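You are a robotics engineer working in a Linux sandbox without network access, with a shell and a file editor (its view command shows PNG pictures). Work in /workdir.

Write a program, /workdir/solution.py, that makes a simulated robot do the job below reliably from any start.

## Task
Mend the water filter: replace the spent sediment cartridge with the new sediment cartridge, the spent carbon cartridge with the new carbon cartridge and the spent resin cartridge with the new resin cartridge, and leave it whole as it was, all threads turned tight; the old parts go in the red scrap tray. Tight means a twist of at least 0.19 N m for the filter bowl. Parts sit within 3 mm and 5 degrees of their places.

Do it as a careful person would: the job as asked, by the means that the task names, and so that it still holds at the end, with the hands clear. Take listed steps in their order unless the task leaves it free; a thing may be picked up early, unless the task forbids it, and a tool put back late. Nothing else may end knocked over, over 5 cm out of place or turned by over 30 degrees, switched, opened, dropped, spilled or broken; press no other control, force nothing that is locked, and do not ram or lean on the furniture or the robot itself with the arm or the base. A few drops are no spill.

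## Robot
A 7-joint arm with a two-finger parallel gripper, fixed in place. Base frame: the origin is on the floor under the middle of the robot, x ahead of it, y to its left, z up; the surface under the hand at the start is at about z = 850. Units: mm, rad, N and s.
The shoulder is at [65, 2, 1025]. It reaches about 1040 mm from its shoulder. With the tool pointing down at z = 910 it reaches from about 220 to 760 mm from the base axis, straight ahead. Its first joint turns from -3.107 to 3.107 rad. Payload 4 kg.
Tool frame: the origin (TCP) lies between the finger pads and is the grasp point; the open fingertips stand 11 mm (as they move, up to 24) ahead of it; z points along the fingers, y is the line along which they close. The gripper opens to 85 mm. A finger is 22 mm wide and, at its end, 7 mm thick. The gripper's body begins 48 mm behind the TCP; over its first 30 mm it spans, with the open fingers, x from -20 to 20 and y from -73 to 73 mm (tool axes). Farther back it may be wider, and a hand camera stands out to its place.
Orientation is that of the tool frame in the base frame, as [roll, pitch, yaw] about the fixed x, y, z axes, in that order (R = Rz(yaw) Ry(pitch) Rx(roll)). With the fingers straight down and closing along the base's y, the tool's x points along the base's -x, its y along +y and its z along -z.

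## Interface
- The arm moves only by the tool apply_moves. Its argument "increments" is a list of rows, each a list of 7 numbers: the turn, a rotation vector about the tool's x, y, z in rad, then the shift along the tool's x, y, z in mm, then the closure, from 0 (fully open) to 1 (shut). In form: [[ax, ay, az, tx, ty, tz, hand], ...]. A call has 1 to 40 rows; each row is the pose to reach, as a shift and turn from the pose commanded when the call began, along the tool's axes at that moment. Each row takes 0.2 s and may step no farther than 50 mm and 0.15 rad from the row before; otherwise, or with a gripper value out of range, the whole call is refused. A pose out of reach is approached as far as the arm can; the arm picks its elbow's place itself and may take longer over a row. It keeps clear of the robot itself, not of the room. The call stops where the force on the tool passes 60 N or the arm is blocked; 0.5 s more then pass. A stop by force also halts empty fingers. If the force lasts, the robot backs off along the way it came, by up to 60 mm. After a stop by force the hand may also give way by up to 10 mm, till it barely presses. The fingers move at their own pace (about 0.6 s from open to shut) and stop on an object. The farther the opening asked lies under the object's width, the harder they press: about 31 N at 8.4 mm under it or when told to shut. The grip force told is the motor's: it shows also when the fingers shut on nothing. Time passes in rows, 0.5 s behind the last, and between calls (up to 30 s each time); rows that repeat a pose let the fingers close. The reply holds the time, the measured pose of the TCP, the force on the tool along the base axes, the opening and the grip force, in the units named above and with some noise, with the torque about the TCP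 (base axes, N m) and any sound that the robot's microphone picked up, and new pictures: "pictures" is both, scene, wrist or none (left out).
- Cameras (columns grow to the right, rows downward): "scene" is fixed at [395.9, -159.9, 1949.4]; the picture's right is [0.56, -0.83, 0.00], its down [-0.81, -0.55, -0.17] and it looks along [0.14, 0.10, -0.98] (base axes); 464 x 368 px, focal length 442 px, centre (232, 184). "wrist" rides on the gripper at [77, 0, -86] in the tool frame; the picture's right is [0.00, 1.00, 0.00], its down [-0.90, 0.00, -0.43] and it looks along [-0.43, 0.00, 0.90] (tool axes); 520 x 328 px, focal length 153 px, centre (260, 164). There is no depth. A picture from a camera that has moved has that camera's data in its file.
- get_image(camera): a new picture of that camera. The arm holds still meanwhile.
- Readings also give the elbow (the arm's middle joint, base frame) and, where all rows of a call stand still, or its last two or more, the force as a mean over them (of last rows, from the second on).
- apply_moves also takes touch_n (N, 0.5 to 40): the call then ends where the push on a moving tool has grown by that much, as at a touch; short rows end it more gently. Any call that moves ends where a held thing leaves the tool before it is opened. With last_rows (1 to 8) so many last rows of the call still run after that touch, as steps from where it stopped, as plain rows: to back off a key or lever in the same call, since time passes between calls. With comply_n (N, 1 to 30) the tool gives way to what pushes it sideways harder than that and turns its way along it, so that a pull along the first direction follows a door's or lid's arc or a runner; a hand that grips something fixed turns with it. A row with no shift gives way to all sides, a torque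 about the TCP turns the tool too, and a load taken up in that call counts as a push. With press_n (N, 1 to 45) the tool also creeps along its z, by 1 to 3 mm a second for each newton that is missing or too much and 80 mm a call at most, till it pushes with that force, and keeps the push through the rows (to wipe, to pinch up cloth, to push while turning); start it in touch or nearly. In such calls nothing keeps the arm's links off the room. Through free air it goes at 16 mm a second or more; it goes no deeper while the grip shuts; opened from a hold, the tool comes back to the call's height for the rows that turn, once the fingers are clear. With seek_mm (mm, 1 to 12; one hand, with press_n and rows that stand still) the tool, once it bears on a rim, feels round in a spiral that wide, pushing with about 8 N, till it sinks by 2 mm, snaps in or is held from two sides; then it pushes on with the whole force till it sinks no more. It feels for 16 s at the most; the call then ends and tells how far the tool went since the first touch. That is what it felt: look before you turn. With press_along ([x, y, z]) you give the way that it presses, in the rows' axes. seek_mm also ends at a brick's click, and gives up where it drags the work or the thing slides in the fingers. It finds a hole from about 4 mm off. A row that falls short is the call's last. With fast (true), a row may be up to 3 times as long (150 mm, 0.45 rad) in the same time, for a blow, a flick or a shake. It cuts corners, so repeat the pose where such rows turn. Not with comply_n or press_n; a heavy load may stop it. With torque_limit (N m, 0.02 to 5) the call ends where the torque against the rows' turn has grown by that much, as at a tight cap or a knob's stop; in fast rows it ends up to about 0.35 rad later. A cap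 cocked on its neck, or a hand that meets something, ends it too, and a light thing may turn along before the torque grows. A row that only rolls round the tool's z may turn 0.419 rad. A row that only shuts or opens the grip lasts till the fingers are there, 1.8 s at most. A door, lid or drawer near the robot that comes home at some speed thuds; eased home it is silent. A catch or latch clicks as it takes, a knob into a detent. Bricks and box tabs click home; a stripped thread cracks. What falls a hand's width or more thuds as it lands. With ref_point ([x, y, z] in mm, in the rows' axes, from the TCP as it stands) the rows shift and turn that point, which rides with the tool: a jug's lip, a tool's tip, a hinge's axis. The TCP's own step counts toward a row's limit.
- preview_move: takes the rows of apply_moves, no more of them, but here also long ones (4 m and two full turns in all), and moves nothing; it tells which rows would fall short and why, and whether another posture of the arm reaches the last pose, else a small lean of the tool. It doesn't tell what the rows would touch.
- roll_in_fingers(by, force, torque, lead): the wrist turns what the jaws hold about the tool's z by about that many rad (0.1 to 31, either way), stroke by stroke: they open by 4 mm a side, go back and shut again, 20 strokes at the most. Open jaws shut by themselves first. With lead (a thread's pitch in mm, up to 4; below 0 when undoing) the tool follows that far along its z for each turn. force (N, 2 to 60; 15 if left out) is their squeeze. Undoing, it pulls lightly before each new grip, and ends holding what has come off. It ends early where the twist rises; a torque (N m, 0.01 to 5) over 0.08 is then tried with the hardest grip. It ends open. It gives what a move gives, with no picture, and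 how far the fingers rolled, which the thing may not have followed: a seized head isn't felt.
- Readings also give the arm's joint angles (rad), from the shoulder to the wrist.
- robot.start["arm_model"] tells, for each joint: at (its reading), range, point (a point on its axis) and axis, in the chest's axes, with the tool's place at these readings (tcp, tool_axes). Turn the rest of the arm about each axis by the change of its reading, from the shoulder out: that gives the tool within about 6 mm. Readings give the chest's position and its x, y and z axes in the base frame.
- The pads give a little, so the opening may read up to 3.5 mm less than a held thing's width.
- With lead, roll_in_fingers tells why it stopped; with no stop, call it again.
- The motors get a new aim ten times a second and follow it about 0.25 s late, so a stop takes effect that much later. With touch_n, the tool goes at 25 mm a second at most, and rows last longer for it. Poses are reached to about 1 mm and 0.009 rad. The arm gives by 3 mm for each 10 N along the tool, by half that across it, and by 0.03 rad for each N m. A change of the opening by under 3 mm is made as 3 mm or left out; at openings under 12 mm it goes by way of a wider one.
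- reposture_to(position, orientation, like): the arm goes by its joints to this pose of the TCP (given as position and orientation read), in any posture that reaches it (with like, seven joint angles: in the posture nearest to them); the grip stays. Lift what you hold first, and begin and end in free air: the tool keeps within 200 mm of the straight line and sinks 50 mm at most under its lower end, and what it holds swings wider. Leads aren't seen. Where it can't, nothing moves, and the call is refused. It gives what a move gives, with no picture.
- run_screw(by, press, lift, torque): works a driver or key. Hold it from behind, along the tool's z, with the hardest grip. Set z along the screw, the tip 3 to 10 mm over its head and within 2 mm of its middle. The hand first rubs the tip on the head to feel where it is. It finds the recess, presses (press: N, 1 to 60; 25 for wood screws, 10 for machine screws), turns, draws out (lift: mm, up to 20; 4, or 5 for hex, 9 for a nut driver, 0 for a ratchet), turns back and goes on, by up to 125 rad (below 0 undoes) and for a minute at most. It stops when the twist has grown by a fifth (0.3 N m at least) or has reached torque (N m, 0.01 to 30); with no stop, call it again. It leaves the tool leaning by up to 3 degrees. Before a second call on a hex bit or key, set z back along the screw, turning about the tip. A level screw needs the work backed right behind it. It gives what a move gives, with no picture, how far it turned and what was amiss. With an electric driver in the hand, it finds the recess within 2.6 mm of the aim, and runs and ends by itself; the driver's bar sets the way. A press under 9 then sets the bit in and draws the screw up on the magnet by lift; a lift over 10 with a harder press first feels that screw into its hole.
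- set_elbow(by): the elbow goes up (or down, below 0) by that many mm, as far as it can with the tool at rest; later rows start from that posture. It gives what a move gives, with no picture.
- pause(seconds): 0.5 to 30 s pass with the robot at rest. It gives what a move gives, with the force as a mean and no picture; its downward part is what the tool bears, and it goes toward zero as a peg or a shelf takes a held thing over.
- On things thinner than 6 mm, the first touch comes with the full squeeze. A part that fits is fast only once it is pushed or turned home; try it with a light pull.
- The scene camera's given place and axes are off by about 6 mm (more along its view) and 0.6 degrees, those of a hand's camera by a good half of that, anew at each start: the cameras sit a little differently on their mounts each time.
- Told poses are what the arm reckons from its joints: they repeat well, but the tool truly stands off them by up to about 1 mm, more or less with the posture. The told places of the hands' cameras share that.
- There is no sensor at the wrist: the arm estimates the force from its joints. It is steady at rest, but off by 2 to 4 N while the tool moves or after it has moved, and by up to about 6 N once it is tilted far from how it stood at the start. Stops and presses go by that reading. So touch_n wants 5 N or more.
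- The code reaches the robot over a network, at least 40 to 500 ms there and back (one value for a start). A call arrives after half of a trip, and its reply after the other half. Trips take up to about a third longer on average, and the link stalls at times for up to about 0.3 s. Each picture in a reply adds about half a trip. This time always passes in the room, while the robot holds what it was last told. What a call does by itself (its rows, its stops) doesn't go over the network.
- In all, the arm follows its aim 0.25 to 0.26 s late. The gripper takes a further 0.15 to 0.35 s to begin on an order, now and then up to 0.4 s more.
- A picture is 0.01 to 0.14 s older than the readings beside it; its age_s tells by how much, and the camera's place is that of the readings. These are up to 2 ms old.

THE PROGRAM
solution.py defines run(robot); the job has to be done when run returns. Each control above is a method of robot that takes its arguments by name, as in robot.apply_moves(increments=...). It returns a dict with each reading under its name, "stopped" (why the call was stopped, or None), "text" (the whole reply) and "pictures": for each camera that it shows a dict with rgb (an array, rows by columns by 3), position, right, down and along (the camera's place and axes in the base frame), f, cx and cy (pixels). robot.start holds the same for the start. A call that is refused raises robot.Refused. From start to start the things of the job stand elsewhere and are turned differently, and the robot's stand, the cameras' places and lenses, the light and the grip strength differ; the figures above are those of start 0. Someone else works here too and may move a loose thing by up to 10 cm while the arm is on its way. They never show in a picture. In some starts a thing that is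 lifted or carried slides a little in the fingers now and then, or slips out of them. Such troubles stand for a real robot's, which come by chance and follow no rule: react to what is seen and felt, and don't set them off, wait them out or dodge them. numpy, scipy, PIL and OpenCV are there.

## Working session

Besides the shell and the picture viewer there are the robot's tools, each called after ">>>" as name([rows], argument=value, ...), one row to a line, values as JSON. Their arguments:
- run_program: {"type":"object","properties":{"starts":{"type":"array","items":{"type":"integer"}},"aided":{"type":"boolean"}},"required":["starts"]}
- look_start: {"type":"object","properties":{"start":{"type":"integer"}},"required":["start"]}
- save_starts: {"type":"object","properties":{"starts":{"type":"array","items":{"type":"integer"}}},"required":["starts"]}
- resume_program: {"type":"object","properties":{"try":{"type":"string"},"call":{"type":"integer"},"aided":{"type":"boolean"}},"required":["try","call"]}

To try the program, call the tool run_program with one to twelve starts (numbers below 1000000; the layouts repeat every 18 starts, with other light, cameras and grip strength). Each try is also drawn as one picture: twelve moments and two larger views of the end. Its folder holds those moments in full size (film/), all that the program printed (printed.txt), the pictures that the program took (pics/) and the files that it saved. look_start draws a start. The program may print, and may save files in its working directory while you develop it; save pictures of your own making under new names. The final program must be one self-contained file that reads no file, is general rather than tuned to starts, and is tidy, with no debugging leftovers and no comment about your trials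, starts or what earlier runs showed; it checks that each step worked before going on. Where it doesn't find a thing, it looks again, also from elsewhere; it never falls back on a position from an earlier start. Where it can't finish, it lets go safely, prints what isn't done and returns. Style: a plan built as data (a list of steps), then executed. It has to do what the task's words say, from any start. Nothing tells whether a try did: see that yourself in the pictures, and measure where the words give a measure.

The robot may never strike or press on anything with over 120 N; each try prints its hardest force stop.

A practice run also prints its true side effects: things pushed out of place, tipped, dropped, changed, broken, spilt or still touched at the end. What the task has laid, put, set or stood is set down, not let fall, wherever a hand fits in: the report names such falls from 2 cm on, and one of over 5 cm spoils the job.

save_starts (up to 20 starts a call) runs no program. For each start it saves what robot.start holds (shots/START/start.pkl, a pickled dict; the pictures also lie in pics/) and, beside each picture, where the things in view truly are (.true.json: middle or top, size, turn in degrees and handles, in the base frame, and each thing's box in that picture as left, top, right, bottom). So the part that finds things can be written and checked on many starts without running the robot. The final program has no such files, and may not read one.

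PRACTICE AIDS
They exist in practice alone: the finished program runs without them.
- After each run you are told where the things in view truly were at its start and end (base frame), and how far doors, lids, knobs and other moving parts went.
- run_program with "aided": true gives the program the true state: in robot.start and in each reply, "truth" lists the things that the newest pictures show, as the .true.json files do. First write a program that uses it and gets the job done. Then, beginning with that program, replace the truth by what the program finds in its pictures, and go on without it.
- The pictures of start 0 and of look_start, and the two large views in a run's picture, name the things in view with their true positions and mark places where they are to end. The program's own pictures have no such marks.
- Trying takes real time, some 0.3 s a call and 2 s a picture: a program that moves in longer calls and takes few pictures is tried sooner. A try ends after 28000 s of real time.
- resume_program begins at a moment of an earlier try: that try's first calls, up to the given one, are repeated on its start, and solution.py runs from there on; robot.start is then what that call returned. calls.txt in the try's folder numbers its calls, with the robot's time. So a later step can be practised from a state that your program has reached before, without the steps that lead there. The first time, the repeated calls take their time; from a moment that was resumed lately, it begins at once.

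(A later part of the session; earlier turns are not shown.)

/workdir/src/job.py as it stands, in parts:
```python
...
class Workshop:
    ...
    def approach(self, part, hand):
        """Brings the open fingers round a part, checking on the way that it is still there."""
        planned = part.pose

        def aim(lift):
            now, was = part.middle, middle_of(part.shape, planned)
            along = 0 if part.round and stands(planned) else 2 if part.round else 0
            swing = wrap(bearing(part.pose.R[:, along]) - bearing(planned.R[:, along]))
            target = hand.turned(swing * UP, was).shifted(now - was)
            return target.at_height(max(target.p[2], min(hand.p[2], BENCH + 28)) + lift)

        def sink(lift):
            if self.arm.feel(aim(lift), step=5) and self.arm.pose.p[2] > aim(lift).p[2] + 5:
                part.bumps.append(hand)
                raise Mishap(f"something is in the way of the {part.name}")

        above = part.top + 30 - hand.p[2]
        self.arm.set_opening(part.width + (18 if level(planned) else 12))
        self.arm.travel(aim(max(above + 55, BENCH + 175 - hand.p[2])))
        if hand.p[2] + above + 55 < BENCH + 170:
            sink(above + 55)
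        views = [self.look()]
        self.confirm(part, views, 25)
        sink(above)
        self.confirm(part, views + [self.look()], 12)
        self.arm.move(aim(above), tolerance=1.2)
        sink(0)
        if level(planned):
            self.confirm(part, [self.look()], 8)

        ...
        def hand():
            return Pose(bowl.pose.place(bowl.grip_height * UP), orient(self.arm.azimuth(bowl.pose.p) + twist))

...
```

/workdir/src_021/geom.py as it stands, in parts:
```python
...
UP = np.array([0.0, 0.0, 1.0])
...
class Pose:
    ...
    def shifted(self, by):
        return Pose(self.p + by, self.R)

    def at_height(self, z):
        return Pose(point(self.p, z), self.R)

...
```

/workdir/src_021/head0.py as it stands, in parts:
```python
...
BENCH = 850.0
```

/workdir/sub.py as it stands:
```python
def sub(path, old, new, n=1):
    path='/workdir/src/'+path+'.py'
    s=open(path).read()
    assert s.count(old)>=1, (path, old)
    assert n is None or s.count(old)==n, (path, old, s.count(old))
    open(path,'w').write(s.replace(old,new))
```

```bash
cd /workdir && cut -c1-190 runs/024_start25/log.txt | grep -v "view #" | grep -v " arm #[0-9]* [^s]*$" | sed 's/ q\[[^]]*\]//' | head -50
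```

```text
 403.1 filter 0.95 147 [612.7 -161.6 886.0] h89.8 chg [-0.3 -0.1 -0.0] ['[-0.3 0.4]']
 403.1 step ===== put the spent resin cartridge in the scrap tray @217
 407.5 tray 0.91 150 [513.5 -427.8 850.0] h93.5
 411.1 sightings spent resin cartridge | 0.40/0.53 [644 -236 886][-0.9 -0.2 0.5] | 0.33/0.71 [398 114 905][0.5 0.9 0.2] | 0.33/0.69 [340 20 869][-0.4 -0.9 -0.0] TRUE [([624.0, -230.0, 938.0]
 423.1 sightings spent resin cartridge | 0.35/0.64 [637 -217 936] | 0.20/0.38 [610 -240 898] | 0.20/0.43 [601 -215 867][0.0 1.0 0.3] TRUE [([624.0, -230.0, 938.0], 25)]
 423.1 tray 0.92 156 [513.0 -427.2 850.0] h93.7
 433.6 sightings spent resin cartridge | 0.48/0.57 [649 -231 888][-0.9 -0.3 0.3] | 0.35/0.45 [682 -227 886][0.9 0.1 -0.4] | 0.33/0.64 [637 -217 936] TRUE [([624.0, -230.0, 938.0], 25)]
 433.6 measure spent resin cartridge 0.83 205 [611.7 -246.1 895.8] ax[0.276 0.338 0.900]  ERR[0.4 -0.6 -0.8] tilt25
 433.6 bore 0.6 0.9933564066886902
 433.6 grasp spent resin cartridge 633 [634.8 -217.7 971.4] ax[-0.276 -0.338 -0.900] [-0.40 1.79 -0.96]
 441.1 measure spent resin cartridge 0.90 83 [610.7 -245.6 895.9] ax[0.286 0.330 0.900]  ERR[-0.2 -0.4 -0.7] tilt25
 444.3 measure spent resin cartridge 0.85 73 [612.8 -246.2 896.0] ax[0.270 0.343 0.900]  ERR[1.2 -0.4 -0.6] tilt25
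 447.7 arm #241 [636.0 -217.0 1003.9] z[-0.26 -0.34 -0.90] o49.3 F[0 0 2] M-0.10 stopped in row 6: the force on the tool changed by as much as was as
 447.7 mishap something is in the way of the spent resin cartridge
 447.7 step ===== put the spent resin cartridge in the scrap tray @241
 453.7 tray 0.93 152 [513.4 -427.9 850.0] h93.7
 453.7 grasp spent resin cartridge 752 [635.1 -217.5 971.6] ax[-0.269 -0.344 -0.900] [-0.40 1.77 -0.60]
 453.7 nudge spent resin cartridge 3989 [-73. -38.   0.] [ 616. -255. 1011.] -0.6640176957107775
 472.6 sightings spent resin cartridge | 0.41/0.61 [636 -216 936] | 0.31/0.45 [623 -243 897] | 0.21/0.45 [608 -215 865][-0.2 -1.0 -0.2] TRUE [([624.0, -229.0, 938.0], 26)]
 472.6 tray 0.94 167 [513.1 -427.2 850.0] h93.8
 483.3 sightings spent resin cartridge | 0.40/0.48 [649 -235 889][-0.9 -0.2 0.3] | 0.38/0.59 [636 -216 936] | 0.31/0.45 [623 -243 897] TRUE [([624.0, -229.0, 938.0], 26)]
 483.3 measure spent resin cartridge 0.86 211 [611.4 -246.6 895.8] ax[0.269 0.364 0.892]  ERR[-0.2 -0.8 -1.2] tilt26
 483.3 bore 0.6 1.002242088317871
 483.3 grasp spent resin cartridge 564 [634.0 -216.0 970.7] ax[-0.269 -0.364 -0.892] [-0.42 1.75 -0.61]
 492.1 measure spent resin cartridge 0.92 89 [612.3 -246.6 895.8] ax[0.264 0.368 0.892]  ERR[0.5 -0.6 -1.1] tilt26
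 495.4 measure spent resin cartridge 0.74 66 [612.3 -246.2 895.9] ax[0.264 0.368 0.892]  ERR[0.4 -0.2 -1.1] tilt26
 498.7 arm #266 [634.9 -215.2 1003.8] z[-0.26 -0.36 -0.89] o49.5 F[-1 0 1] M-0.07 stopped in row 6: the force on the tool changed by as much as was as
 498.7 mishap something is in the way of the spent resin cartridge
 498.7 step ===== put the spent resin cartridge in the scrap tray @266
 504.6 tray 0.95 156 [513.0 -427.8 850.0] h93.6
 504.6 grasp spent resin cartridge 691 [634.5 -215.4 970.9] ax[-0.264 -0.368 -0.892] [-0.42 1.74 -1.38]
 504.6 nudge spent resin cartridge 4222 [-71. -41.   0.] [ 631. -234. 1010.] -0.6227680418558903
 515.8 arm #274 [632.1 -234.4 1010.5] z[0.00 -0.00 -1.00] o0.0 F[-1 -1 2] M-0.05 stopped in row 16: the force on the tool changed by as much as was as
 526.9 view MOVED spent resin cartridge [624 -230 938] [-11 -14 -6] 0
 526.9 sightings spent resin cartridge | 0.83/0.98 [614 -244 936] | 0.47/0.55 [607 -244 900] | 0.15/0.39 [553 -279 886][-0.7 -0.7 -0.3] TRUE [([613.0, -244.0, 932.0], 0)]
 526.9 tray 0.93 166 [513.1 -427.2 850.0] h93.7
 537.2 sightings spent resin cartridge | 0.83/0.98 [614 -244 936] | 0.46/0.65 [606 -245 937] | 0.45/0.53 [607 -244 900] TRUE [([613.0, -244.0, 932.0], 0)]
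 537.2 measure spent resin cartridge 0.73 190 [612.9 -243.6 885.0] h2.5  ERR[-0.0 0.4 -1.0] tilt0
 537.2 bore 0.6 0.9990522265434265
 537.2 grasp spent resin cartridge 25 [612.9 -243.6 969.0] ax[0.000 0.000 -1.000] [0.00 1.42 0.00]
 546.1 measure spent resin cartridge 0.94 101 [613.4 -243.5 885.2] h2.5  ERR[0.4 0.5 -0.8] tilt0
 549.5 measure spent resin cartridge 0.72 78 [613.9 -243.7 885.6] h2.5  ERR[0.9 0.3 -0.4] tilt0
 553.2 measure spent resin cartridge 0.81 88 [614.2 -243.8 886.1] h2.5  ERR[1.2 0.2 0.1] tilt0
 555.4 hold spent resin cartridge 0.71 52 chg [-0.0 -0.0 0.0] hold [0.7 0.0 83.8] ax[0.004 0.000 -1.000]  ERR[1.1 0.2 0.1] tilt0
 560.2 hold spent resin cartridge 0.92 65 chg [0.1 0.1 -0.5] hold [0.7 -0.1 84.4] ax[0.004 0.000 -1.000]  ERR[0.7 -0.6 -0.6] tilt0
 560.2 tray 0.87 123 [512.9 -427.8 850.0] h93.8
 560.2 place spent resin cartridge [508.8 -361.3 854.0] h-38.8 InTray
 564.0 hold spent resin cartridge 0.93 68 chg [-0.0 -0.0 0.4] hold [0.7 -0.1 84.0] ax[0.004 0.000 -1.000]  ERR[1.7 -0.1 -0.4] tilt0
 568.5 arm #304 [508.0 -360.9 937.9] z[0.00 -0.01 -1.00] o37.2 F[-1 0 1] M-0.06 stopped in row 12: the force on the tool changed by as much as was ask
 568.5 hold spent resin cartridge 0.86 61 chg [0.1 0.1 0.4] hold [0.7 -0.2 83.6] ax[0.004 0.000 -1.000]  ERR[1.0 -0.6 0.3] tilt0
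```

>>> resume_program(try="020_start5", call=153, aided=true)

```text
start 5: the program ran to its end; ended at 748 s after 270 calls; force stops 0; side effects: nail lamp is still touched; wfilter old sediment was dropped, not set down; picture: runs/025_start5/film.png
truly, at the start (base frame, mm): water filter base middle [636.0, -47.0, 876.0], turned -100.0 degrees; new sediment cartridge middle [664.0, 179.0, 896.0], turned 104.0 degrees; new carbon cartridge middle [496.0, 164.0, 901.0], turned -96.0 degrees; new resin cartridge middle [656.0, 321.0, 896.0], turned 143.0 degrees; steady bar middle [636.0, -47.0, 995.0], turned -100.0 degrees; filter bowl middle [650.0, 34.0, 943.0], turned -100.0 degrees; filter bowl middle [636.0, -47.0, 943.0], turned -100.0 degrees; filter bowl middle [621.0, -127.0, 943.0], turned -100.0 degrees; spent sediment cartridge middle [650.0, 34.0, 932.0], turned -100.0 degrees; spent carbon cartridge middle [636.0, -47.0, 932.0], turned -100.0 degrees; spent resin cartridge middle [621.0, -127.0, 932.0], turned -100.0 degrees; red scrap tray top [590.0, -356.0, 854.0], turned -67.0 degrees; toilet roll middle [285.0, -10.0, 900.0], turned -77.0 degrees; guest soap middle [285.0, 190.0, 862.0], turned -88.0 degrees; empty shampoo bottle middle [385.0, -190.0, 907.0], turned -93.0 degrees; new cartridge tray middle [505.0, 242.0, 854.0], turned -96.0 degrees
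truly, at the end (base frame, mm): water filter base middle [636.0, -47.0, 876.0], turned -100.0 degrees; new sediment cartridge middle [664.0, 179.0, 896.0], turned 104.0 degrees; new carbon cartridge middle [496.0, 164.0, 901.0], turned -96.0 degrees; new resin cartridge middle [656.0, 321.0, 896.0], turned 143.0 degrees; steady bar middle [445.0, -109.0, 858.0], turned -169.0 degrees; filter bowl middle [414.0, -5.0, 906.0], turned -155.0 degrees; filter bowl middle [636.0, -47.0, 943.0], turned -100.0 degrees; filter bowl middle [621.0, -127.0, 943.0], turned -100.0 degrees; spent sediment cartridge middle [709.0, -117.0, 869.0], turned -178.0 degrees; spent carbon cartridge middle [636.0, -47.0, 932.0], turned -100.0 degrees; spent resin cartridge middle [621.0, -127.0, 932.0], turned -100.0 degrees; red scrap tray top [590.0, -356.0, 854.0], turned -67.0 degrees; nail lamp start button middle [768.0, -101.0, 958.0], slid to -0.0 (shut 0.0, open 3.0); nail lamp middle [801.0, -65.0, 903.0], turned -90.0 degrees; uv sanitizer lid middle [802.0, -338.0, 922.0], turned to -0.0 degrees (shut 0.0, open 105.0); uv sanitizer middle [803.0, -338.0, 882.0], turned -89.0 degrees
truly, parts that move: nail lamp start button slides from 0 (shut) to 3 (open) mm: -0 at the start, -0 to -0 on the way, -0 at the end; uv sanitizer lid turns from 0 (shut) to 105 (open) degrees: -0 at the start, -0 to -0 on the way, -0 at the end; battery tester button slides from 0 (shut) to 3 (open) mm: -0 at the start, -0 to -0 on the way, -0 at the end; toothbrush button slides from 0 (shut) to 3 (open) mm: -0 at the start, -0 to -0 on the way, -0 at the end; saturday lid of the weekly pill box turns from 0 (shut) to 120 (open) degrees: -0 at the start, -0 to -0 on the way, -0 at the end; uv sanitizer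 start button slides from 0 (shut) to 3 (open) mm: -0 at the start, -0 to -0 on the way, -0 at the end
put the spent sediment cartridge in the scrap tray: the spent sediment cartridge is not to be seen
put the spent sediment cartridge in the scrap tray: the spent sediment cartridge is not to be seen
put the spent sediment cartridge in the scrap tray: something is in the way of the spent sediment cartridge
FAILED put the spent sediment cartridge in the scrap tray
```

```bash
cd /workdir && cut -c1-230 runs/025_start5/log.txt | grep -v "view #" | grep -v " arm #[0-9]* [^s]*$" | sed 's/ q\[[^]]*\]//; s/spent sediment cartridge/X/' | head -70
```

```text
 259.2 filter 0.80 130 [635.4 -46.3 885.9] h80.0 chg [-0.2 0.3 -0.1] ['[-0.6 0.7]']
 259.2 step ===== put the X in the scrap tray @157
 263.1 tray 0.81 124 [590.6 -355.6 850.0] h114.0
 266.3 sightings X | 0.34/0.72 [647 152 935] | 0.32/0.52 [696 239 886][0.4 0.8 -0.4] | 0.30/0.62 [692 225 884][0.4 0.7 -0.5] TRUE [([689.0, -124.0, 890.0], 122)]
 273.9 sightings X TRUE [([689.0, -124.0, 890.0], 122)]
 276.0 sightings X TRUE [([689.0, -124.0, 890.0], 122)]
 279.3 sightings X | 0.29/0.40 [683 -131 870][-0.8 0.6 0.1] | 0.10/0.25 [680 -119 898] | 0.09/0.26 [687 -122 936] TRUE [([689.0, -124.0, 890.0], 122)]
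 283.9 sightings X | 0.32/0.49 [711 170 886][0.8 -0.3 -0.5] | 0.22/0.51 [718 194 885][0.8 0.3 -0.4] | 0.22/0.47 [642 -108 936] TRUE [([689.0, -124.0, 890.0], 122)]
 290.2 sightings X TRUE [([689.0, -124.0, 890.0], 122)]
 293.1 sightings X | 0.13/0.23 [662 -104 936] | 0.05/0.20 [545 -112 886][-0.9 0.4 -0.3] | 0.01/0.07 [719 -129 936] TRUE [([689.0, -124.0, 890.0], 122)]
 296.3 sightings X TRUE [([689.0, -124.0, 890.0], 122)]
 301.9 sightings X | 0.23/0.36 [749 294 869][0.8 0.6 0.1] | 0.19/0.46 [727 308 870][0.4 0.9 0.1] | 0.18/0.36 [741 269 887][0.9 0.2 0.3] TRUE [([689.0, -124.0, 890.0], 122)]
 310.4 sightings X TRUE [([689.0, -124.0, 890.0], 122)]
 315.2 sightings X | 0.33/0.40 [719 130 884][0.6 -0.7 -0.4] | 0.29/0.38 [756 128 865][0.9 -0.4 -0.2] | 0.24/0.53 [630 198 937] TRUE [([689.0, -124.0, 890.0], 122)]
 323.0 sightings X TRUE [([689.0, -124.0, 890.0], 122)]
 324.7 sightings X TRUE [([689.0, -124.0, 890.0], 122)]
 326.9 sightings X TRUE [([689.0, -124.0, 890.0], 122)]
 329.3 sightings X TRUE [([689.0, -124.0, 890.0], 122)]
 337.0 sightings X | 0.44/0.49 [728 269 889][0.6 0.7 -0.4] | 0.27/0.66 [614 107 937] | 0.16/0.45 [649 -72 906][-0.1 1.0 -0.0] TRUE [([689.0, -124.0, 890.0], 122)]
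 348.7 sightings X TRUE [([689.0, -124.0, 890.0], 122)]
 351.1 sightings X TRUE [([689.0, -124.0, 890.0], 122)]
 353.6 sightings X TRUE [([689.0, -124.0, 890.0], 122)]
 353.6 mishap the X is not to be seen
 353.6 step ===== put the X in the scrap tray @223
 358.7 tray 0.73 111 [589.8 -356.4 850.0] h113.1
 362.0 sightings X | 0.33/0.69 [647 152 935] | 0.30/0.45 [695 -126 885][0.8 -0.5 -0.4] | 0.30/0.52 [690 -121 884][0.7 -0.5 -0.4] TRUE [([689.0, -124.0, 890.0], 122)]
 369.3 sightings X TRUE [([689.0, -124.0, 890.0], 122)]
 372.2 sightings X | 0.12/0.25 [682 -133 870][-0.8 0.6 0.1] | 0.10/0.26 [680 -120 897] | 0.01/0.10 [638 -80 885][-0.8 0.5 -0.4] TRUE [([689.0, -124.0, 890.0], 122)]
 375.6 sightings X TRUE [([689.0, -124.0, 890.0], 122)]
 379.5 sightings X | 0.34/0.51 [711 171 886][0.8 -0.3 -0.5] | 0.22/0.50 [718 194 885][0.9 0.3 -0.4] | 0.21/0.46 [642 -108 936] TRUE [([689.0, -124.0, 890.0], 122)]
 386.9 sightings X TRUE [([689.0, -124.0, 890.0], 122)]
 389.9 sightings X | 0.16/0.26 [662 -103 936] | 0.06/0.21 [589 -139 899] | 0.05/0.20 [545 -112 886][-0.9 0.4 -0.3] TRUE [([689.0, -124.0, 890.0], 122)]
 394.5 sightings X | 0.51/0.59 [705 255 881][0.5 0.7 -0.6] | 0.20/0.32 [749 294 868][0.8 0.6 0.0] | 0.17/0.41 [727 308 870][0.4 0.9 0.1] TRUE [([689.0, -124.0, 890.0], 122)]
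 403.9 sightings X TRUE [([689.0, -124.0, 890.0], 122)]
 408.4 sightings X | 0.31/0.38 [724 133 884][0.7 -0.7 -0.3] | 0.25/0.32 [757 130 866][0.9 -0.5 -0.1] | 0.24/0.51 [631 198 936] TRUE [([689.0, -124.0, 890.0], 122)]
 416.7 sightings X TRUE [([689.0, -124.0, 890.0], 122)]
 418.4 sightings X TRUE [([689.0, -124.0, 890.0], 122)]
 420.7 sightings X TRUE [([689.0, -124.0, 890.0], 122)]
 427.5 sightings X | 0.24/0.67 [614 107 938] | 0.19/0.28 [763 314 870][0.6 0.8 -0.0] | 0.16/0.47 [649 -73 906][-0.1 1.0 -0.0] TRUE [([689.0, -124.0, 890.0], 122)]
 437.1 sightings X TRUE [([689.0, -124.0, 890.0], 122)]
 439.7 sightings X | 0.09/0.26 [579 9 886][-0.7 0.6 -0.3] TRUE [([689.0, -124.0, 890.0], 122)]
 439.7 mishap the X is not to be seen
 439.7 step ===== put the X in the scrap tray @281
 445.0 tray 0.93 142 [588.3 -356.6 850.0] h112.8
 448.3 sightings X | 0.33/0.71 [647 151 935] | 0.32/0.50 [697 -124 884][0.8 -0.5 -0.4] | 0.31/0.50 [696 239 886][0.4 0.8 -0.4] TRUE [([689.0, -124.0, 890.0], 122)]
 455.5 sightings X TRUE [([689.0, -124.0, 890.0], 122)]
 458.4 sightings X | 0.36/0.54 [688 -123 869][-0.8 0.5 0.1] | 0.09/0.24 [676 -115 897] TRUE [([689.0, -124.0, 890.0], 122)]
 458.4 tray 0.85 151 [589.3 -355.5 850.0] h112.7
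 470.7 sightings X | 0.36/0.52 [680 -175 872][-0.0 1.0 -0.0] | 0.31/0.48 [686 -125 868][-0.9 0.5 0.1] | 0.23/0.35 [685 -143 884][0.5 -0.8 -0.4] TRUE [([689.0, -124.0, 890.0], 122)]
 470.7 measure X 0.40 105 [657.5 -104.2 909.2] ax[0.774 -0.457 -0.438]  ERR[4.1 -1.3 -1.0] tilt122
 470.7 bore 1.000640630722046 1.0276744365692139
 470.7 grasp X 1423 [702.0 -129.5 879.7] ax[0.030 -0.188 -0.982] [-0.20 1.22 -0.47]
 470.7 nudge X 2678 [ 12. -47.   0.] [ 692. -116.  918.] 1.0176702728245421
 484.1 arm #307 [693.7 -115.8 938.3] z[0.00 0.00 -1.00] o0.0 F[0 0 1] M0.19 stopped in row 8: the force on the tool changed by as much as was asked; the commanded pose now lies on the ro 
 494.6 sightings X | 0.34/0.45 [688 -126 869][-0.8 0.5 0.2] | 0.08/0.24 [593 -120 887][-0.9 0.1 0.4] | 0.05/0.19 [672 -114 897] TRUE [([689.0, -126.0, 890.0], 122)]
 494.6 tray 0.88 157 [589.1 -355.5 850.0] h112.7
 506.9 sightings X | 0.39/0.54 [680 -173 871][-0.0 1.0 0.1] | 0.24/0.40 [662 -153 886][-0.0 -0.9 -0.4] | 0.23/0.33 [699 -131 883][0.8 -0.4 -0.4] TRUE [([689.0, -126.0, 890.0], 122)]
 506.9 measure X 0.40 104 [657.2 -105.1 911.3] ax[0.697 -0.466 -0.545]  ERR[0.2 -0.5 -3.8] tilt122
 506.9 bore 0.9931929707527161 0.9466432332992554
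 506.9 grasp X 1458 [710.6 -142.0 877.3] ax[-0.046 0.206 -0.977] [0.18 1.61 -0.27]
 506.9 nudge X 2948 [ 11. -47.   0.] [ 693. -118.  918.] 1.0062782123570901
 520.2 arm #323 [693.8 -118.7 937.5] z[0.01 0.00 -1.00] o0.0 F[1 -1 2] M0.30 stopped in row 8: the force on the tool changed by as much as was asked; the commanded pose now lies on the ro 
 530.7 sightings X | 0.41/0.52 [688 -126 868][-0.8 0.6 0.2] | 0.06/0.18 [662 -106 899] | 0.04/0.17 [642 -79 885][-0.5 0.8 -0.4] TRUE [([689.0, -127.0, 890.0], 122)]
 530.7 tray 0.86 153 [589.1 -355.8 850.0] h112.7
 543.0 sightings X | 0.45/0.59 [688 -126 869][-0.8 0.5 0.2] | 0.36/0.52 [680 -177 870][-0.0 1.0 -0.0] | 0.24/0.35 [688 -145 883][0.5 -0.8 -0.4] TRUE [([689.0, -127.0, 890.0], 122)]
 543.0 measure X 0.37 98 [657.4 -105.3 911.6] ax[0.630 -0.539 -0.559]  ERR[-2.7 -3.1 -4.1] tilt122
 543.0 bore 0.88 0.9743860960006714
 543.0 grasp X 1432 [702.4 -133.8 878.1] ax[-0.024 -0.158 -0.987] [-0.16 1.34 -0.47]
 543.0 nudge X 3246 [ 10. -48.   0.] [ 693. -119.  920.] 0.9705447113154332
 556.8 arm #339 [693.7 -118.9 937.5] z[0.00 -0.00 -1.00] o0.0 F[1 0 1] M0.16 stopped in row 9: the force on the tool changed by as much as was asked; the commanded pose now lies on the ro 
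```

View /workdir/runs/025_start5/film.png

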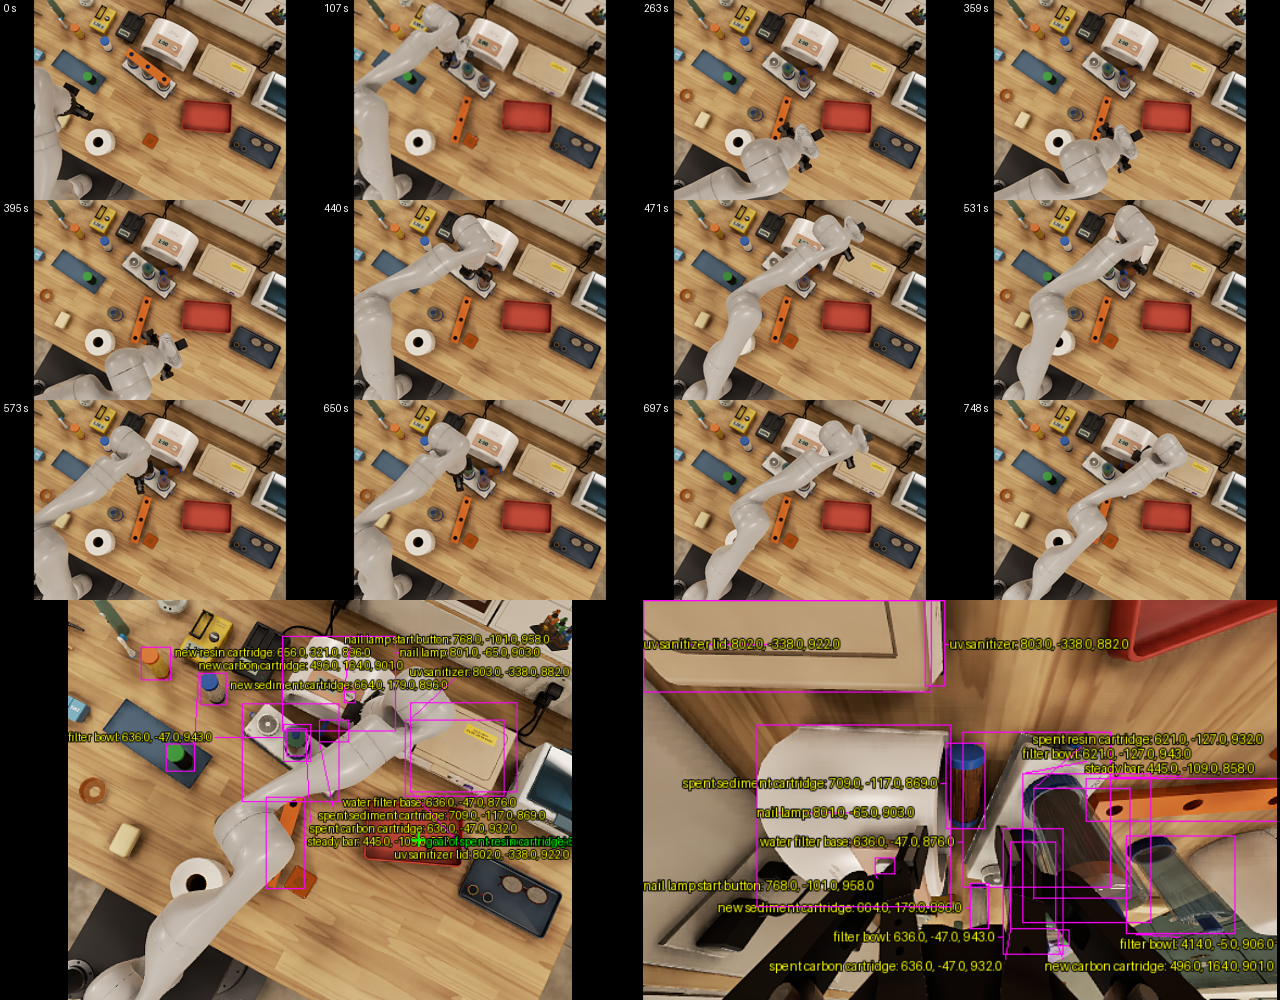

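```bash
cd /workdir && cat > e1.py <<'EOF'
from sub import sub
sub('job','''        planned = part.pose

        def aim(lift):''','''        planned = part.pose
        way_in = UP - hand.R[2, 1] * hand.R[:, 1]    # as steep as it can be, alongside the pads

        def aim(lift):''')
sub('job','''            return target.at_height(max(target.p[2], min(hand.p[2], BENCH + 28)) + lift)
''','''            return target.at_height(max(target.p[2], min(hand.p[2], BENCH + 28))).shifted(lift * way_in / way_in[2])
''')
EOF
python3 e1.py && python3 build.py resume 020_start5:153 020_start8:30 020_start21:157 020_start25:213 020_start34:31
```

```text
2019 lines
```

>>> resume_program(try="020_start21", call=157, aided=true)

```text
start 21: the program ran to its end; ended at 583 s after 114 calls; force stops 0; side effects: wfilter scrap was pushed out of place; wfilter old resin was dropped, not set down; picture: runs/026_start21/film.png
truly, at the start (base frame, mm): water filter base middle [587.0, -41.0, 876.0], turned -63.0 degrees; new sediment cartridge middle [688.0, 230.0, 896.0], turned 49.0 degrees; new carbon cartridge middle [668.0, 302.0, 896.0], turned -34.0 degrees; new resin cartridge middle [488.0, 231.0, 896.0], turned 86.0 degrees; steady bar middle [587.0, -41.0, 995.0], turned -63.0 degrees; filter bowl middle [549.0, 32.0, 943.0], turned -63.0 degrees; filter bowl middle [587.0, -41.0, 943.0], turned -63.0 degrees; filter bowl middle [625.0, -114.0, 943.0], turned -63.0 degrees; spent sediment cartridge middle [549.0, 32.0, 932.0], turned -63.0 degrees; spent carbon cartridge middle [587.0, -41.0, 932.0], turned -63.0 degrees; spent resin cartridge middle [625.0, -114.0, 932.0], turned -63.0 degrees; red scrap tray top [621.0, -314.0, 854.0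], turned -102.0 degrees; guest soap middle [285.0, 240.0, 862.0], turned -88.0 degrees; toilet roll middle [285.0, 40.0, 900.0], turned -77.0 degrees; amber shade middle [345.0, 360.0, 857.0], turned -89.0 degrees
truly, at the end (base frame, mm): water filter base middle [586.0, -41.0, 876.0], turned -63.0 degrees; new sediment cartridge middle [688.0, 230.0, 896.0], turned 49.0 degrees; new carbon cartridge middle [668.0, 302.0, 896.0], turned -34.0 degrees; new resin cartridge middle [488.0, 231.0, 896.0], turned 86.0 degrees; steady bar middle [427.0, 90.0, 858.0], turned -97.0 degrees; filter bowl middle [549.0, 32.0, 943.0], turned -63.0 degrees; filter bowl middle [586.0, -41.0, 943.0], turned -63.0 degrees; filter bowl middle [498.0, -177.0, 906.0], turned 36.0 degrees; spent sediment cartridge middle [549.0, 32.0, 932.0], turned -63.0 degrees; spent carbon cartridge middle [586.0, -41.0, 932.0], turned -63.0 degrees; spent resin cartridge middle [660.0, -244.0, 869.0], turned 149.0 degrees; red scrap tray top [604.0, -390.0, 854.0], turned -104.0 degrees; uv sanitizer lid middle [812.0, -281.0, 922.0], turned to -0.0 degrees (shut 0.0, open 105.0); nail lamp start button middle [768.0, -51.0, 958.0], slid to -0.0 (shut 0.0, open 3.0); uv sanitizer middle [813.0, -281.0, 882.0], turned -96.0 degrees; uv sanitizer start button middle [733.0, -349.0, 888.0], slid to -0.0 (shut 0.0, open 3.0)
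truly, parts that move: saturday lid of the weekly pill box turns from 0 (shut) to 120 (open) degrees: -0 at the start, -0 to -0 on the way, -0 at the end; nail lamp start button slides from 0 (shut) to 3 (open) mm: -0 at the start, -0 to -0 on the way, -0 at the end; uv sanitizer lid turns from 0 (shut) to 105 (open) degrees: -0 at the start, -0 to -0 on the way, -0 at the end; uv sanitizer start button slides from 0 (shut) to 3 (open) mm: -0 at the start, -0 to -0 on the way, -0 at the end
put the spent resin cartridge in the scrap tray: something is in the way of the spent resin cartridge
put the spent resin cartridge in the scrap tray: something is in the way of the spent resin cartridge
```

```bash
cd /workdir && cut -c1-200 runs/026_start21/log.txt | grep -v "view #" | grep -v " arm #[0-9]* [^s]*$" | grep -v "sightings\|tray 0" | sed 's/ q\[[^]]*\]//; s/spent resin cartridge/X/' | head -60
```

```text
 304.7 filter 0.97 150 [585.9 -40.7 886.0] h116.8 chg [-0.2 0.2 -0.0] ['[-0.1 0.3]']
 304.7 step ===== put the X in the scrap tray @161
 333.3 measure X 0.80 246 [711.1 -193.4 870.7] ax[-0.018 1.000 -0.003]  ERR[-0.7 0.5 1.5] tilt90
 333.3 bore 0.9310078024864197 1.0118564367294312
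 333.3 grasp X 1359 [710.6 -161.4 883.6] ax[0.000 -0.003 -1.000] [-0.00 1.41 -1.31]
 333.3 nudge X 600 [34.  1.  0.] [ 702. -173.  913.] 1.588466169534421
 349.4 arm #180 [701.8 -171.7 909.5] z[0.00 0.00 -1.00] o0.0 F[2 2 -0] M0.14 stopped in row 18: the force on the tool changed by as much as was asked; the comma
 351.7 arm #181 [713.4 -172.4 911.0] z[0.01 0.00 -1.00] o0.0 F[1 1 -0] M0.16 stopped in row 8: the force on the tool changed by as much as was asked; the comman
 358.8 view MOVED X [711 -148 869] [-5 -1 0] 89
 371.6 measure X 0.69 231 [706.9 -104.4 856.9] ax[0.013 -0.989 0.145]  ERR[1.4 -0.9 -5.5] tilt89
 371.6 bore 1.059078335762024 0.6276397705078125
 371.6 grasp X 1492 [709.5 -161.9 878.3] ax[-0.148 -0.145 -0.978] [-0.17 1.69 -1.39]
 371.6 nudge X 626 [ 34. -35.  -0.] [ 699. -150.  913.] -3.128919457789817
 395.9 arm #197 [699.2 -149.7 910.4] z[0.00 0.00 -1.00] o0.0 F[2 0 -0] M0.08 stopped in row 17: the force on the tool changed by as much as was asked; the comm
 399.7 arm #198 [721.6 -171.6 910.5] z[0.00 -0.00 -1.00] o0.0 F[0 1 -1] M0.11 stopped in row 16: the force on the tool changed by as much as was asked; the com
 409.7 view MOVED X [706 -149 869] [6 -19 0] 89
 409.7 view MOVED uv sanitizer lid [800 -280 922] [2 -1 0] None
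 409.7 view MOVED uv sanitizer [800 -280 882] [3 -1 0] 0
 423.1 measure X 0.81 249 [710.9 -121.8 869.3] ax[0.023 -1.000 -0.004]  ERR[-0.1 0.2 0.1] tilt89
 423.1 bore 0.9547651410102844 0.7776469588279724
 423.1 grasp X 210 [710.3 -181.9 881.9] ax[0.149 0.007 -0.989] [0.06 1.12 -1.23]
 432.8 measure X 0.84 93 [712.8 -213.1 868.7] ax[-0.023 1.000 0.004]  ERR[-0.3 0.9 -0.2] tilt89
 435.8 arm #214 [701.4 -181.6 938.5] z[0.15 0.00 -0.99] o48.9 F[-1 1 1] M0.08 stopped in row 10: the force on the tool changed by as much as was asked; the com
 435.8 mishap something is in the way of the X
 435.8 step ===== put the X in the scrap tray @214
 441.4 grasp X 428 [712.1 -181.1 881.8] ax[-0.000 0.004 -1.000] [0.00 1.44 -1.27]
 441.4 nudge X 494 [34.  1.  0.] [ 704. -192.  911.] -1.5474554795120776
 456.9 arm #221 [704.0 -192.5 909.4] z[-0.00 0.00 -1.00] o0.0 F[2 0 1] M0.16 stopped in row 18: the force on the tool changed by as much as was asked; the comm
 460.8 arm #222 [736.0 -192.4 913.2] z[0.01 -0.00 -1.00] o0.0 F[1 1 -1] M0.14 stopped in row 15: the force on the tool changed by as much as was asked; the com
 467.1 view MOVED uv sanitizer lid [802 -281 922] [10 0 0] None
 467.1 view MOVED uv sanitizer [803 -281 882] [10 0 0] 0
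 481.1 view MOVED uv sanitizer start button [728 -355 888] [5 6 0] None
 481.1 measure X 0.81 250 [719.5 -214.4 870.4] ax[-0.094 0.995 -0.020]  ERR[0.2 0.4 0.5] tilt90
 481.1 bore 0.8639715313911438 0.9660254716873169
 481.1 grasp X 421 [716.5 -182.3 878.0] ax[0.002 -0.019 -1.000] [-0.02 1.43 -1.22]
 490.7 measure X 0.92 102 [719.3 -213.6 870.2] ax[-0.093 0.996 -0.020]  ERR[0.0 1.2 0.3] tilt90
 493.9 arm #237 [716.7 -181.8 942.6] z[0.01 -0.03 -1.00] o48.9 F[1 -0 1] M0.07 stopped in row 10: the force on the tool changed by as much as was asked; the co
 493.9 mishap something is in the way of the X
 493.9 step ===== put the X in the scrap tray @237
 499.2 grasp X 720 [714.4 -181.7 882.4] ax[0.151 -0.005 -0.989] [0.04 1.12 -1.17]
 499.2 nudge X 684 [-31. -38.   0.] [ 723. -167.  913.] -1.4781105571373596
 514.9 arm #244 [723.9 -167.0 908.9] z[0.01 0.00 -1.00] o0.0 F[1 -0 1] M0.17 stopped in row 18: the force on the tool changed by as much as was asked; the comm
 526.3 view MOVED X [712 -168 869] [-35 0 0] 90
 539.4 measure X 0.82 251 [651.4 -206.1 869.4] ax[0.539 0.842 0.003]  ERR[-0.8 0.6 0.5] tilt90
 539.4 bore 0.763748288154602 0.9143997430801392
 539.4 grasp X 1539 [670.3 -180.2 882.4] ax[-0.124 0.083 -0.989] [0.04 1.59 -1.83]
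 539.4 nudge X 440 [-12. -82.  -0.] [ 656. -184.  912.] -0.5689491212652309
 557.1 arm #259 [656.5 -184.4 910.3] z[0.01 -0.01 -1.00] o0.0 F[0 -0 0] M0.19 stopped in row 17: the force on the tool changed by as much as was asked; the com
 568.9 view MOVED X [677 -168 869] [-17 -76 0] 89
 574.5 view MOVED red scrap tray [621 -314 865] [-17 -76 0] 0
 574.5 view MOVED gold ring [542 -475 857] [-11 -42 0] 0
 582.2 measure X 0.31 105 [625.0 -303.4 884.9] ax[0.509 0.860 -0.046]  ERR[-11.6 -19.9 13.8] tilt89
 582.2 bore 0.9587324857711792 1.003933072090149
```

View /workdir/runs/026_start21/film.png

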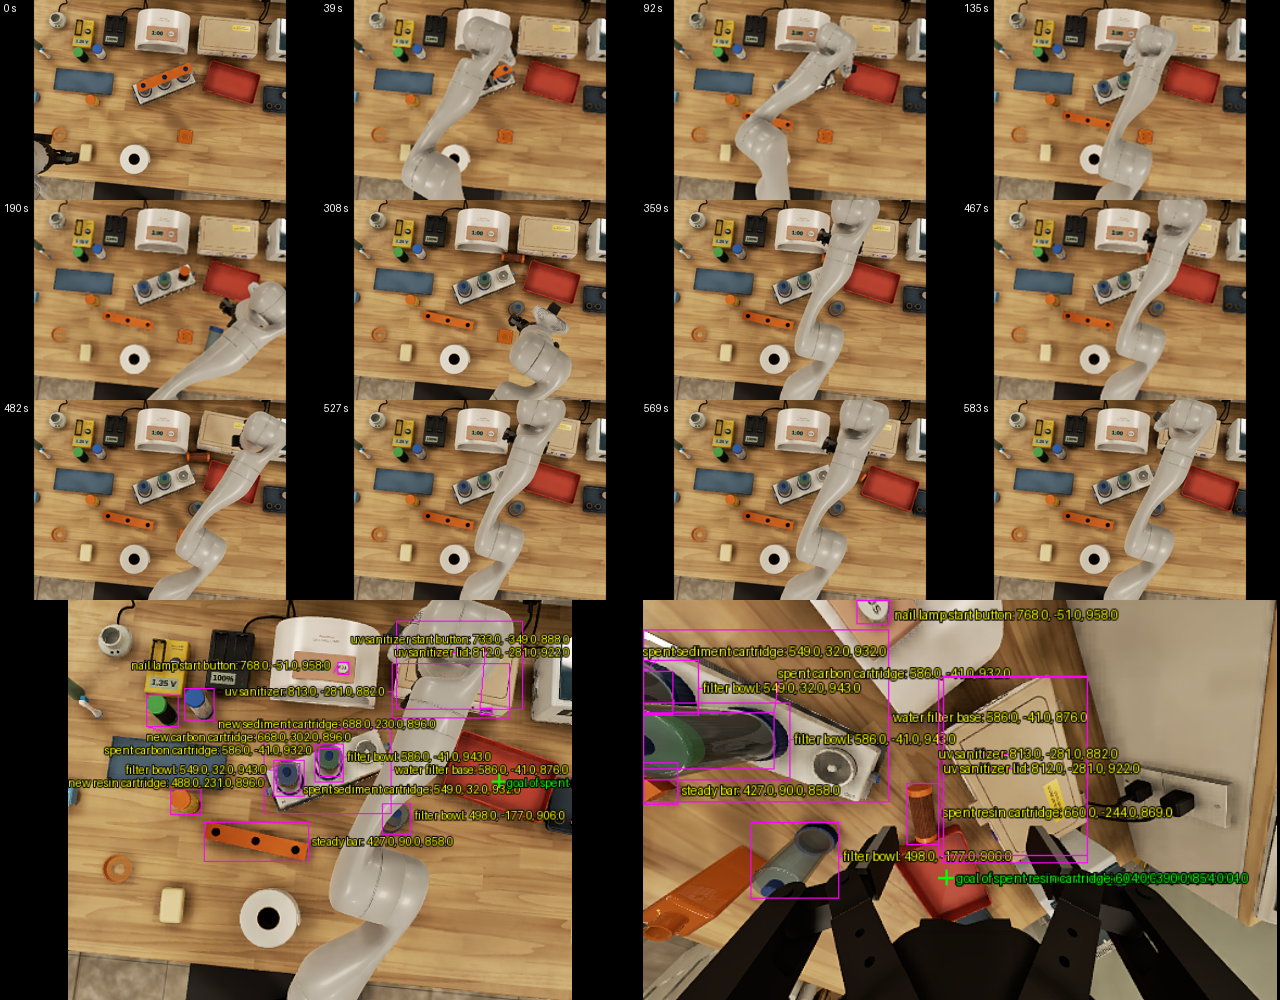

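```bash
cd /workdir && awk '$1>=539' runs/026_start21/log.txt | cut -c1-260 | sed 's/ q\[[^]]*\]//; s/spent resin cartridge/X/' | grep -v "view #"
```

```text
 539.4 arm #254 [613.8 -293.0 1059.8] z[-0.00 0.00 -1.00] o84.8 F[1 0 -1] M0.16  
 539.4 sightings X | 0.54/0.72 [679 -156 887][0.5 0.8 0.2] | 0.48/0.55 [676 -171 884][0.5 0.8 -0.3] | 0.47/0.62 [677 -168 878][0.4 0.8 -0.3] TRUE [([677.0, -168.0, 869.0], 90)]
 539.4 measure X 0.82 251 [651.4 -206.1 869.4] ax[0.539 0.842 0.003]  ERR[-0.8 0.6 0.5] tilt90
 539.4 bore 0.763748288154602 0.9143997430801392
 539.4 grasp X 1539 [670.3 -180.2 882.4] ax[-0.124 0.083 -0.989] [0.04 1.59 -1.83]
 539.4 nudge X 440 [-12. -82.  -0.] [ 656. -184.  912.] -0.5689491212652309
 548.2 arm #257 [656.0 -183.3 1041.5] z[0.00 0.00 -1.00] o0.0 F[2 0 -1] M0.24  
 552.9 arm #258 [655.1 -183.9 940.7] z[0.00 0.00 -1.00] o0.0 F[2 0 1] M0.15  
 557.1 arm #259 [656.5 -184.4 910.3] z[0.01 -0.01 -1.00] o0.0 F[0 -0 0] M0.19 stopped in row 17: the force on the tool changed by as much as was asked; the commanded pose now lies on the r 
 564.0 arm #260 [645.8 -263.8 910.5] z[0.00 0.00 -1.00] o0.0 F[1 4 5] M0.12  
 566.1 arm #261 [644.8 -265.3 1055.7] z[0.00 -0.00 -1.00] o0.0 F[1 0 1] M0.13  
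 568.9 arm #262 [652.0 -160.8 1079.3] z[-0.00 -0.00 -1.00] o84.8 F[2 -1 0] M0.20  
 568.9 view MOVED X [677 -168 869] [-17 -76 0] 89
 568.9 sightings X | 0.75/0.95 [659 -244 868][-0.5 -0.9 -0.0] | 0.35/0.51 [669 -232 902][-0.5 -0.8 -0.1] | 0.24/0.30 [663 -239 898] TRUE [([660.0, -244.0, 869.0], 89)]
 568.9 tray 0.85 152 [604.6 -390.4 850.0] h75.5
 574.5 arm #265 [567.6 -434.7 1060.2] z[0.08 -0.07 -0.99] o84.8 F[2 1 0] M0.13  
 574.5 view MOVED red scrap tray [621 -314 865] [-17 -76 0] 0
 574.5 view MOVED gold ring [542 -475 857] [-11 -42 0] 0
 579.1 arm #268 [672.3 -302.5 1059.3] z[0.11 -0.13 -0.99] o85.3 F[2 0 -0] M0.13  
 582.2 arm #269 [721.0 -203.3 1060.1] z[0.18 -0.06 -0.98] o85.3 F[1 1 1] M0.13  
 582.2 sightings X | 0.40/0.60 [647 -267 889][0.5 0.9 -0.2] | 0.19/0.40 [670 -288 886][-0.4 0.8 0.4] | 0.19/0.39 [614 -272 883][0.9 0.3 0.4] TRUE [([660.0, -244.0, 869.0], 89)]
 582.2 measure X 0.31 105 [625.0 -303.4 884.9] ax[0.509 0.860 -0.046]  ERR[-11.6 -19.9 13.8] tilt89
 582.2 bore 0.9587324857711792 1.003933072090149
```

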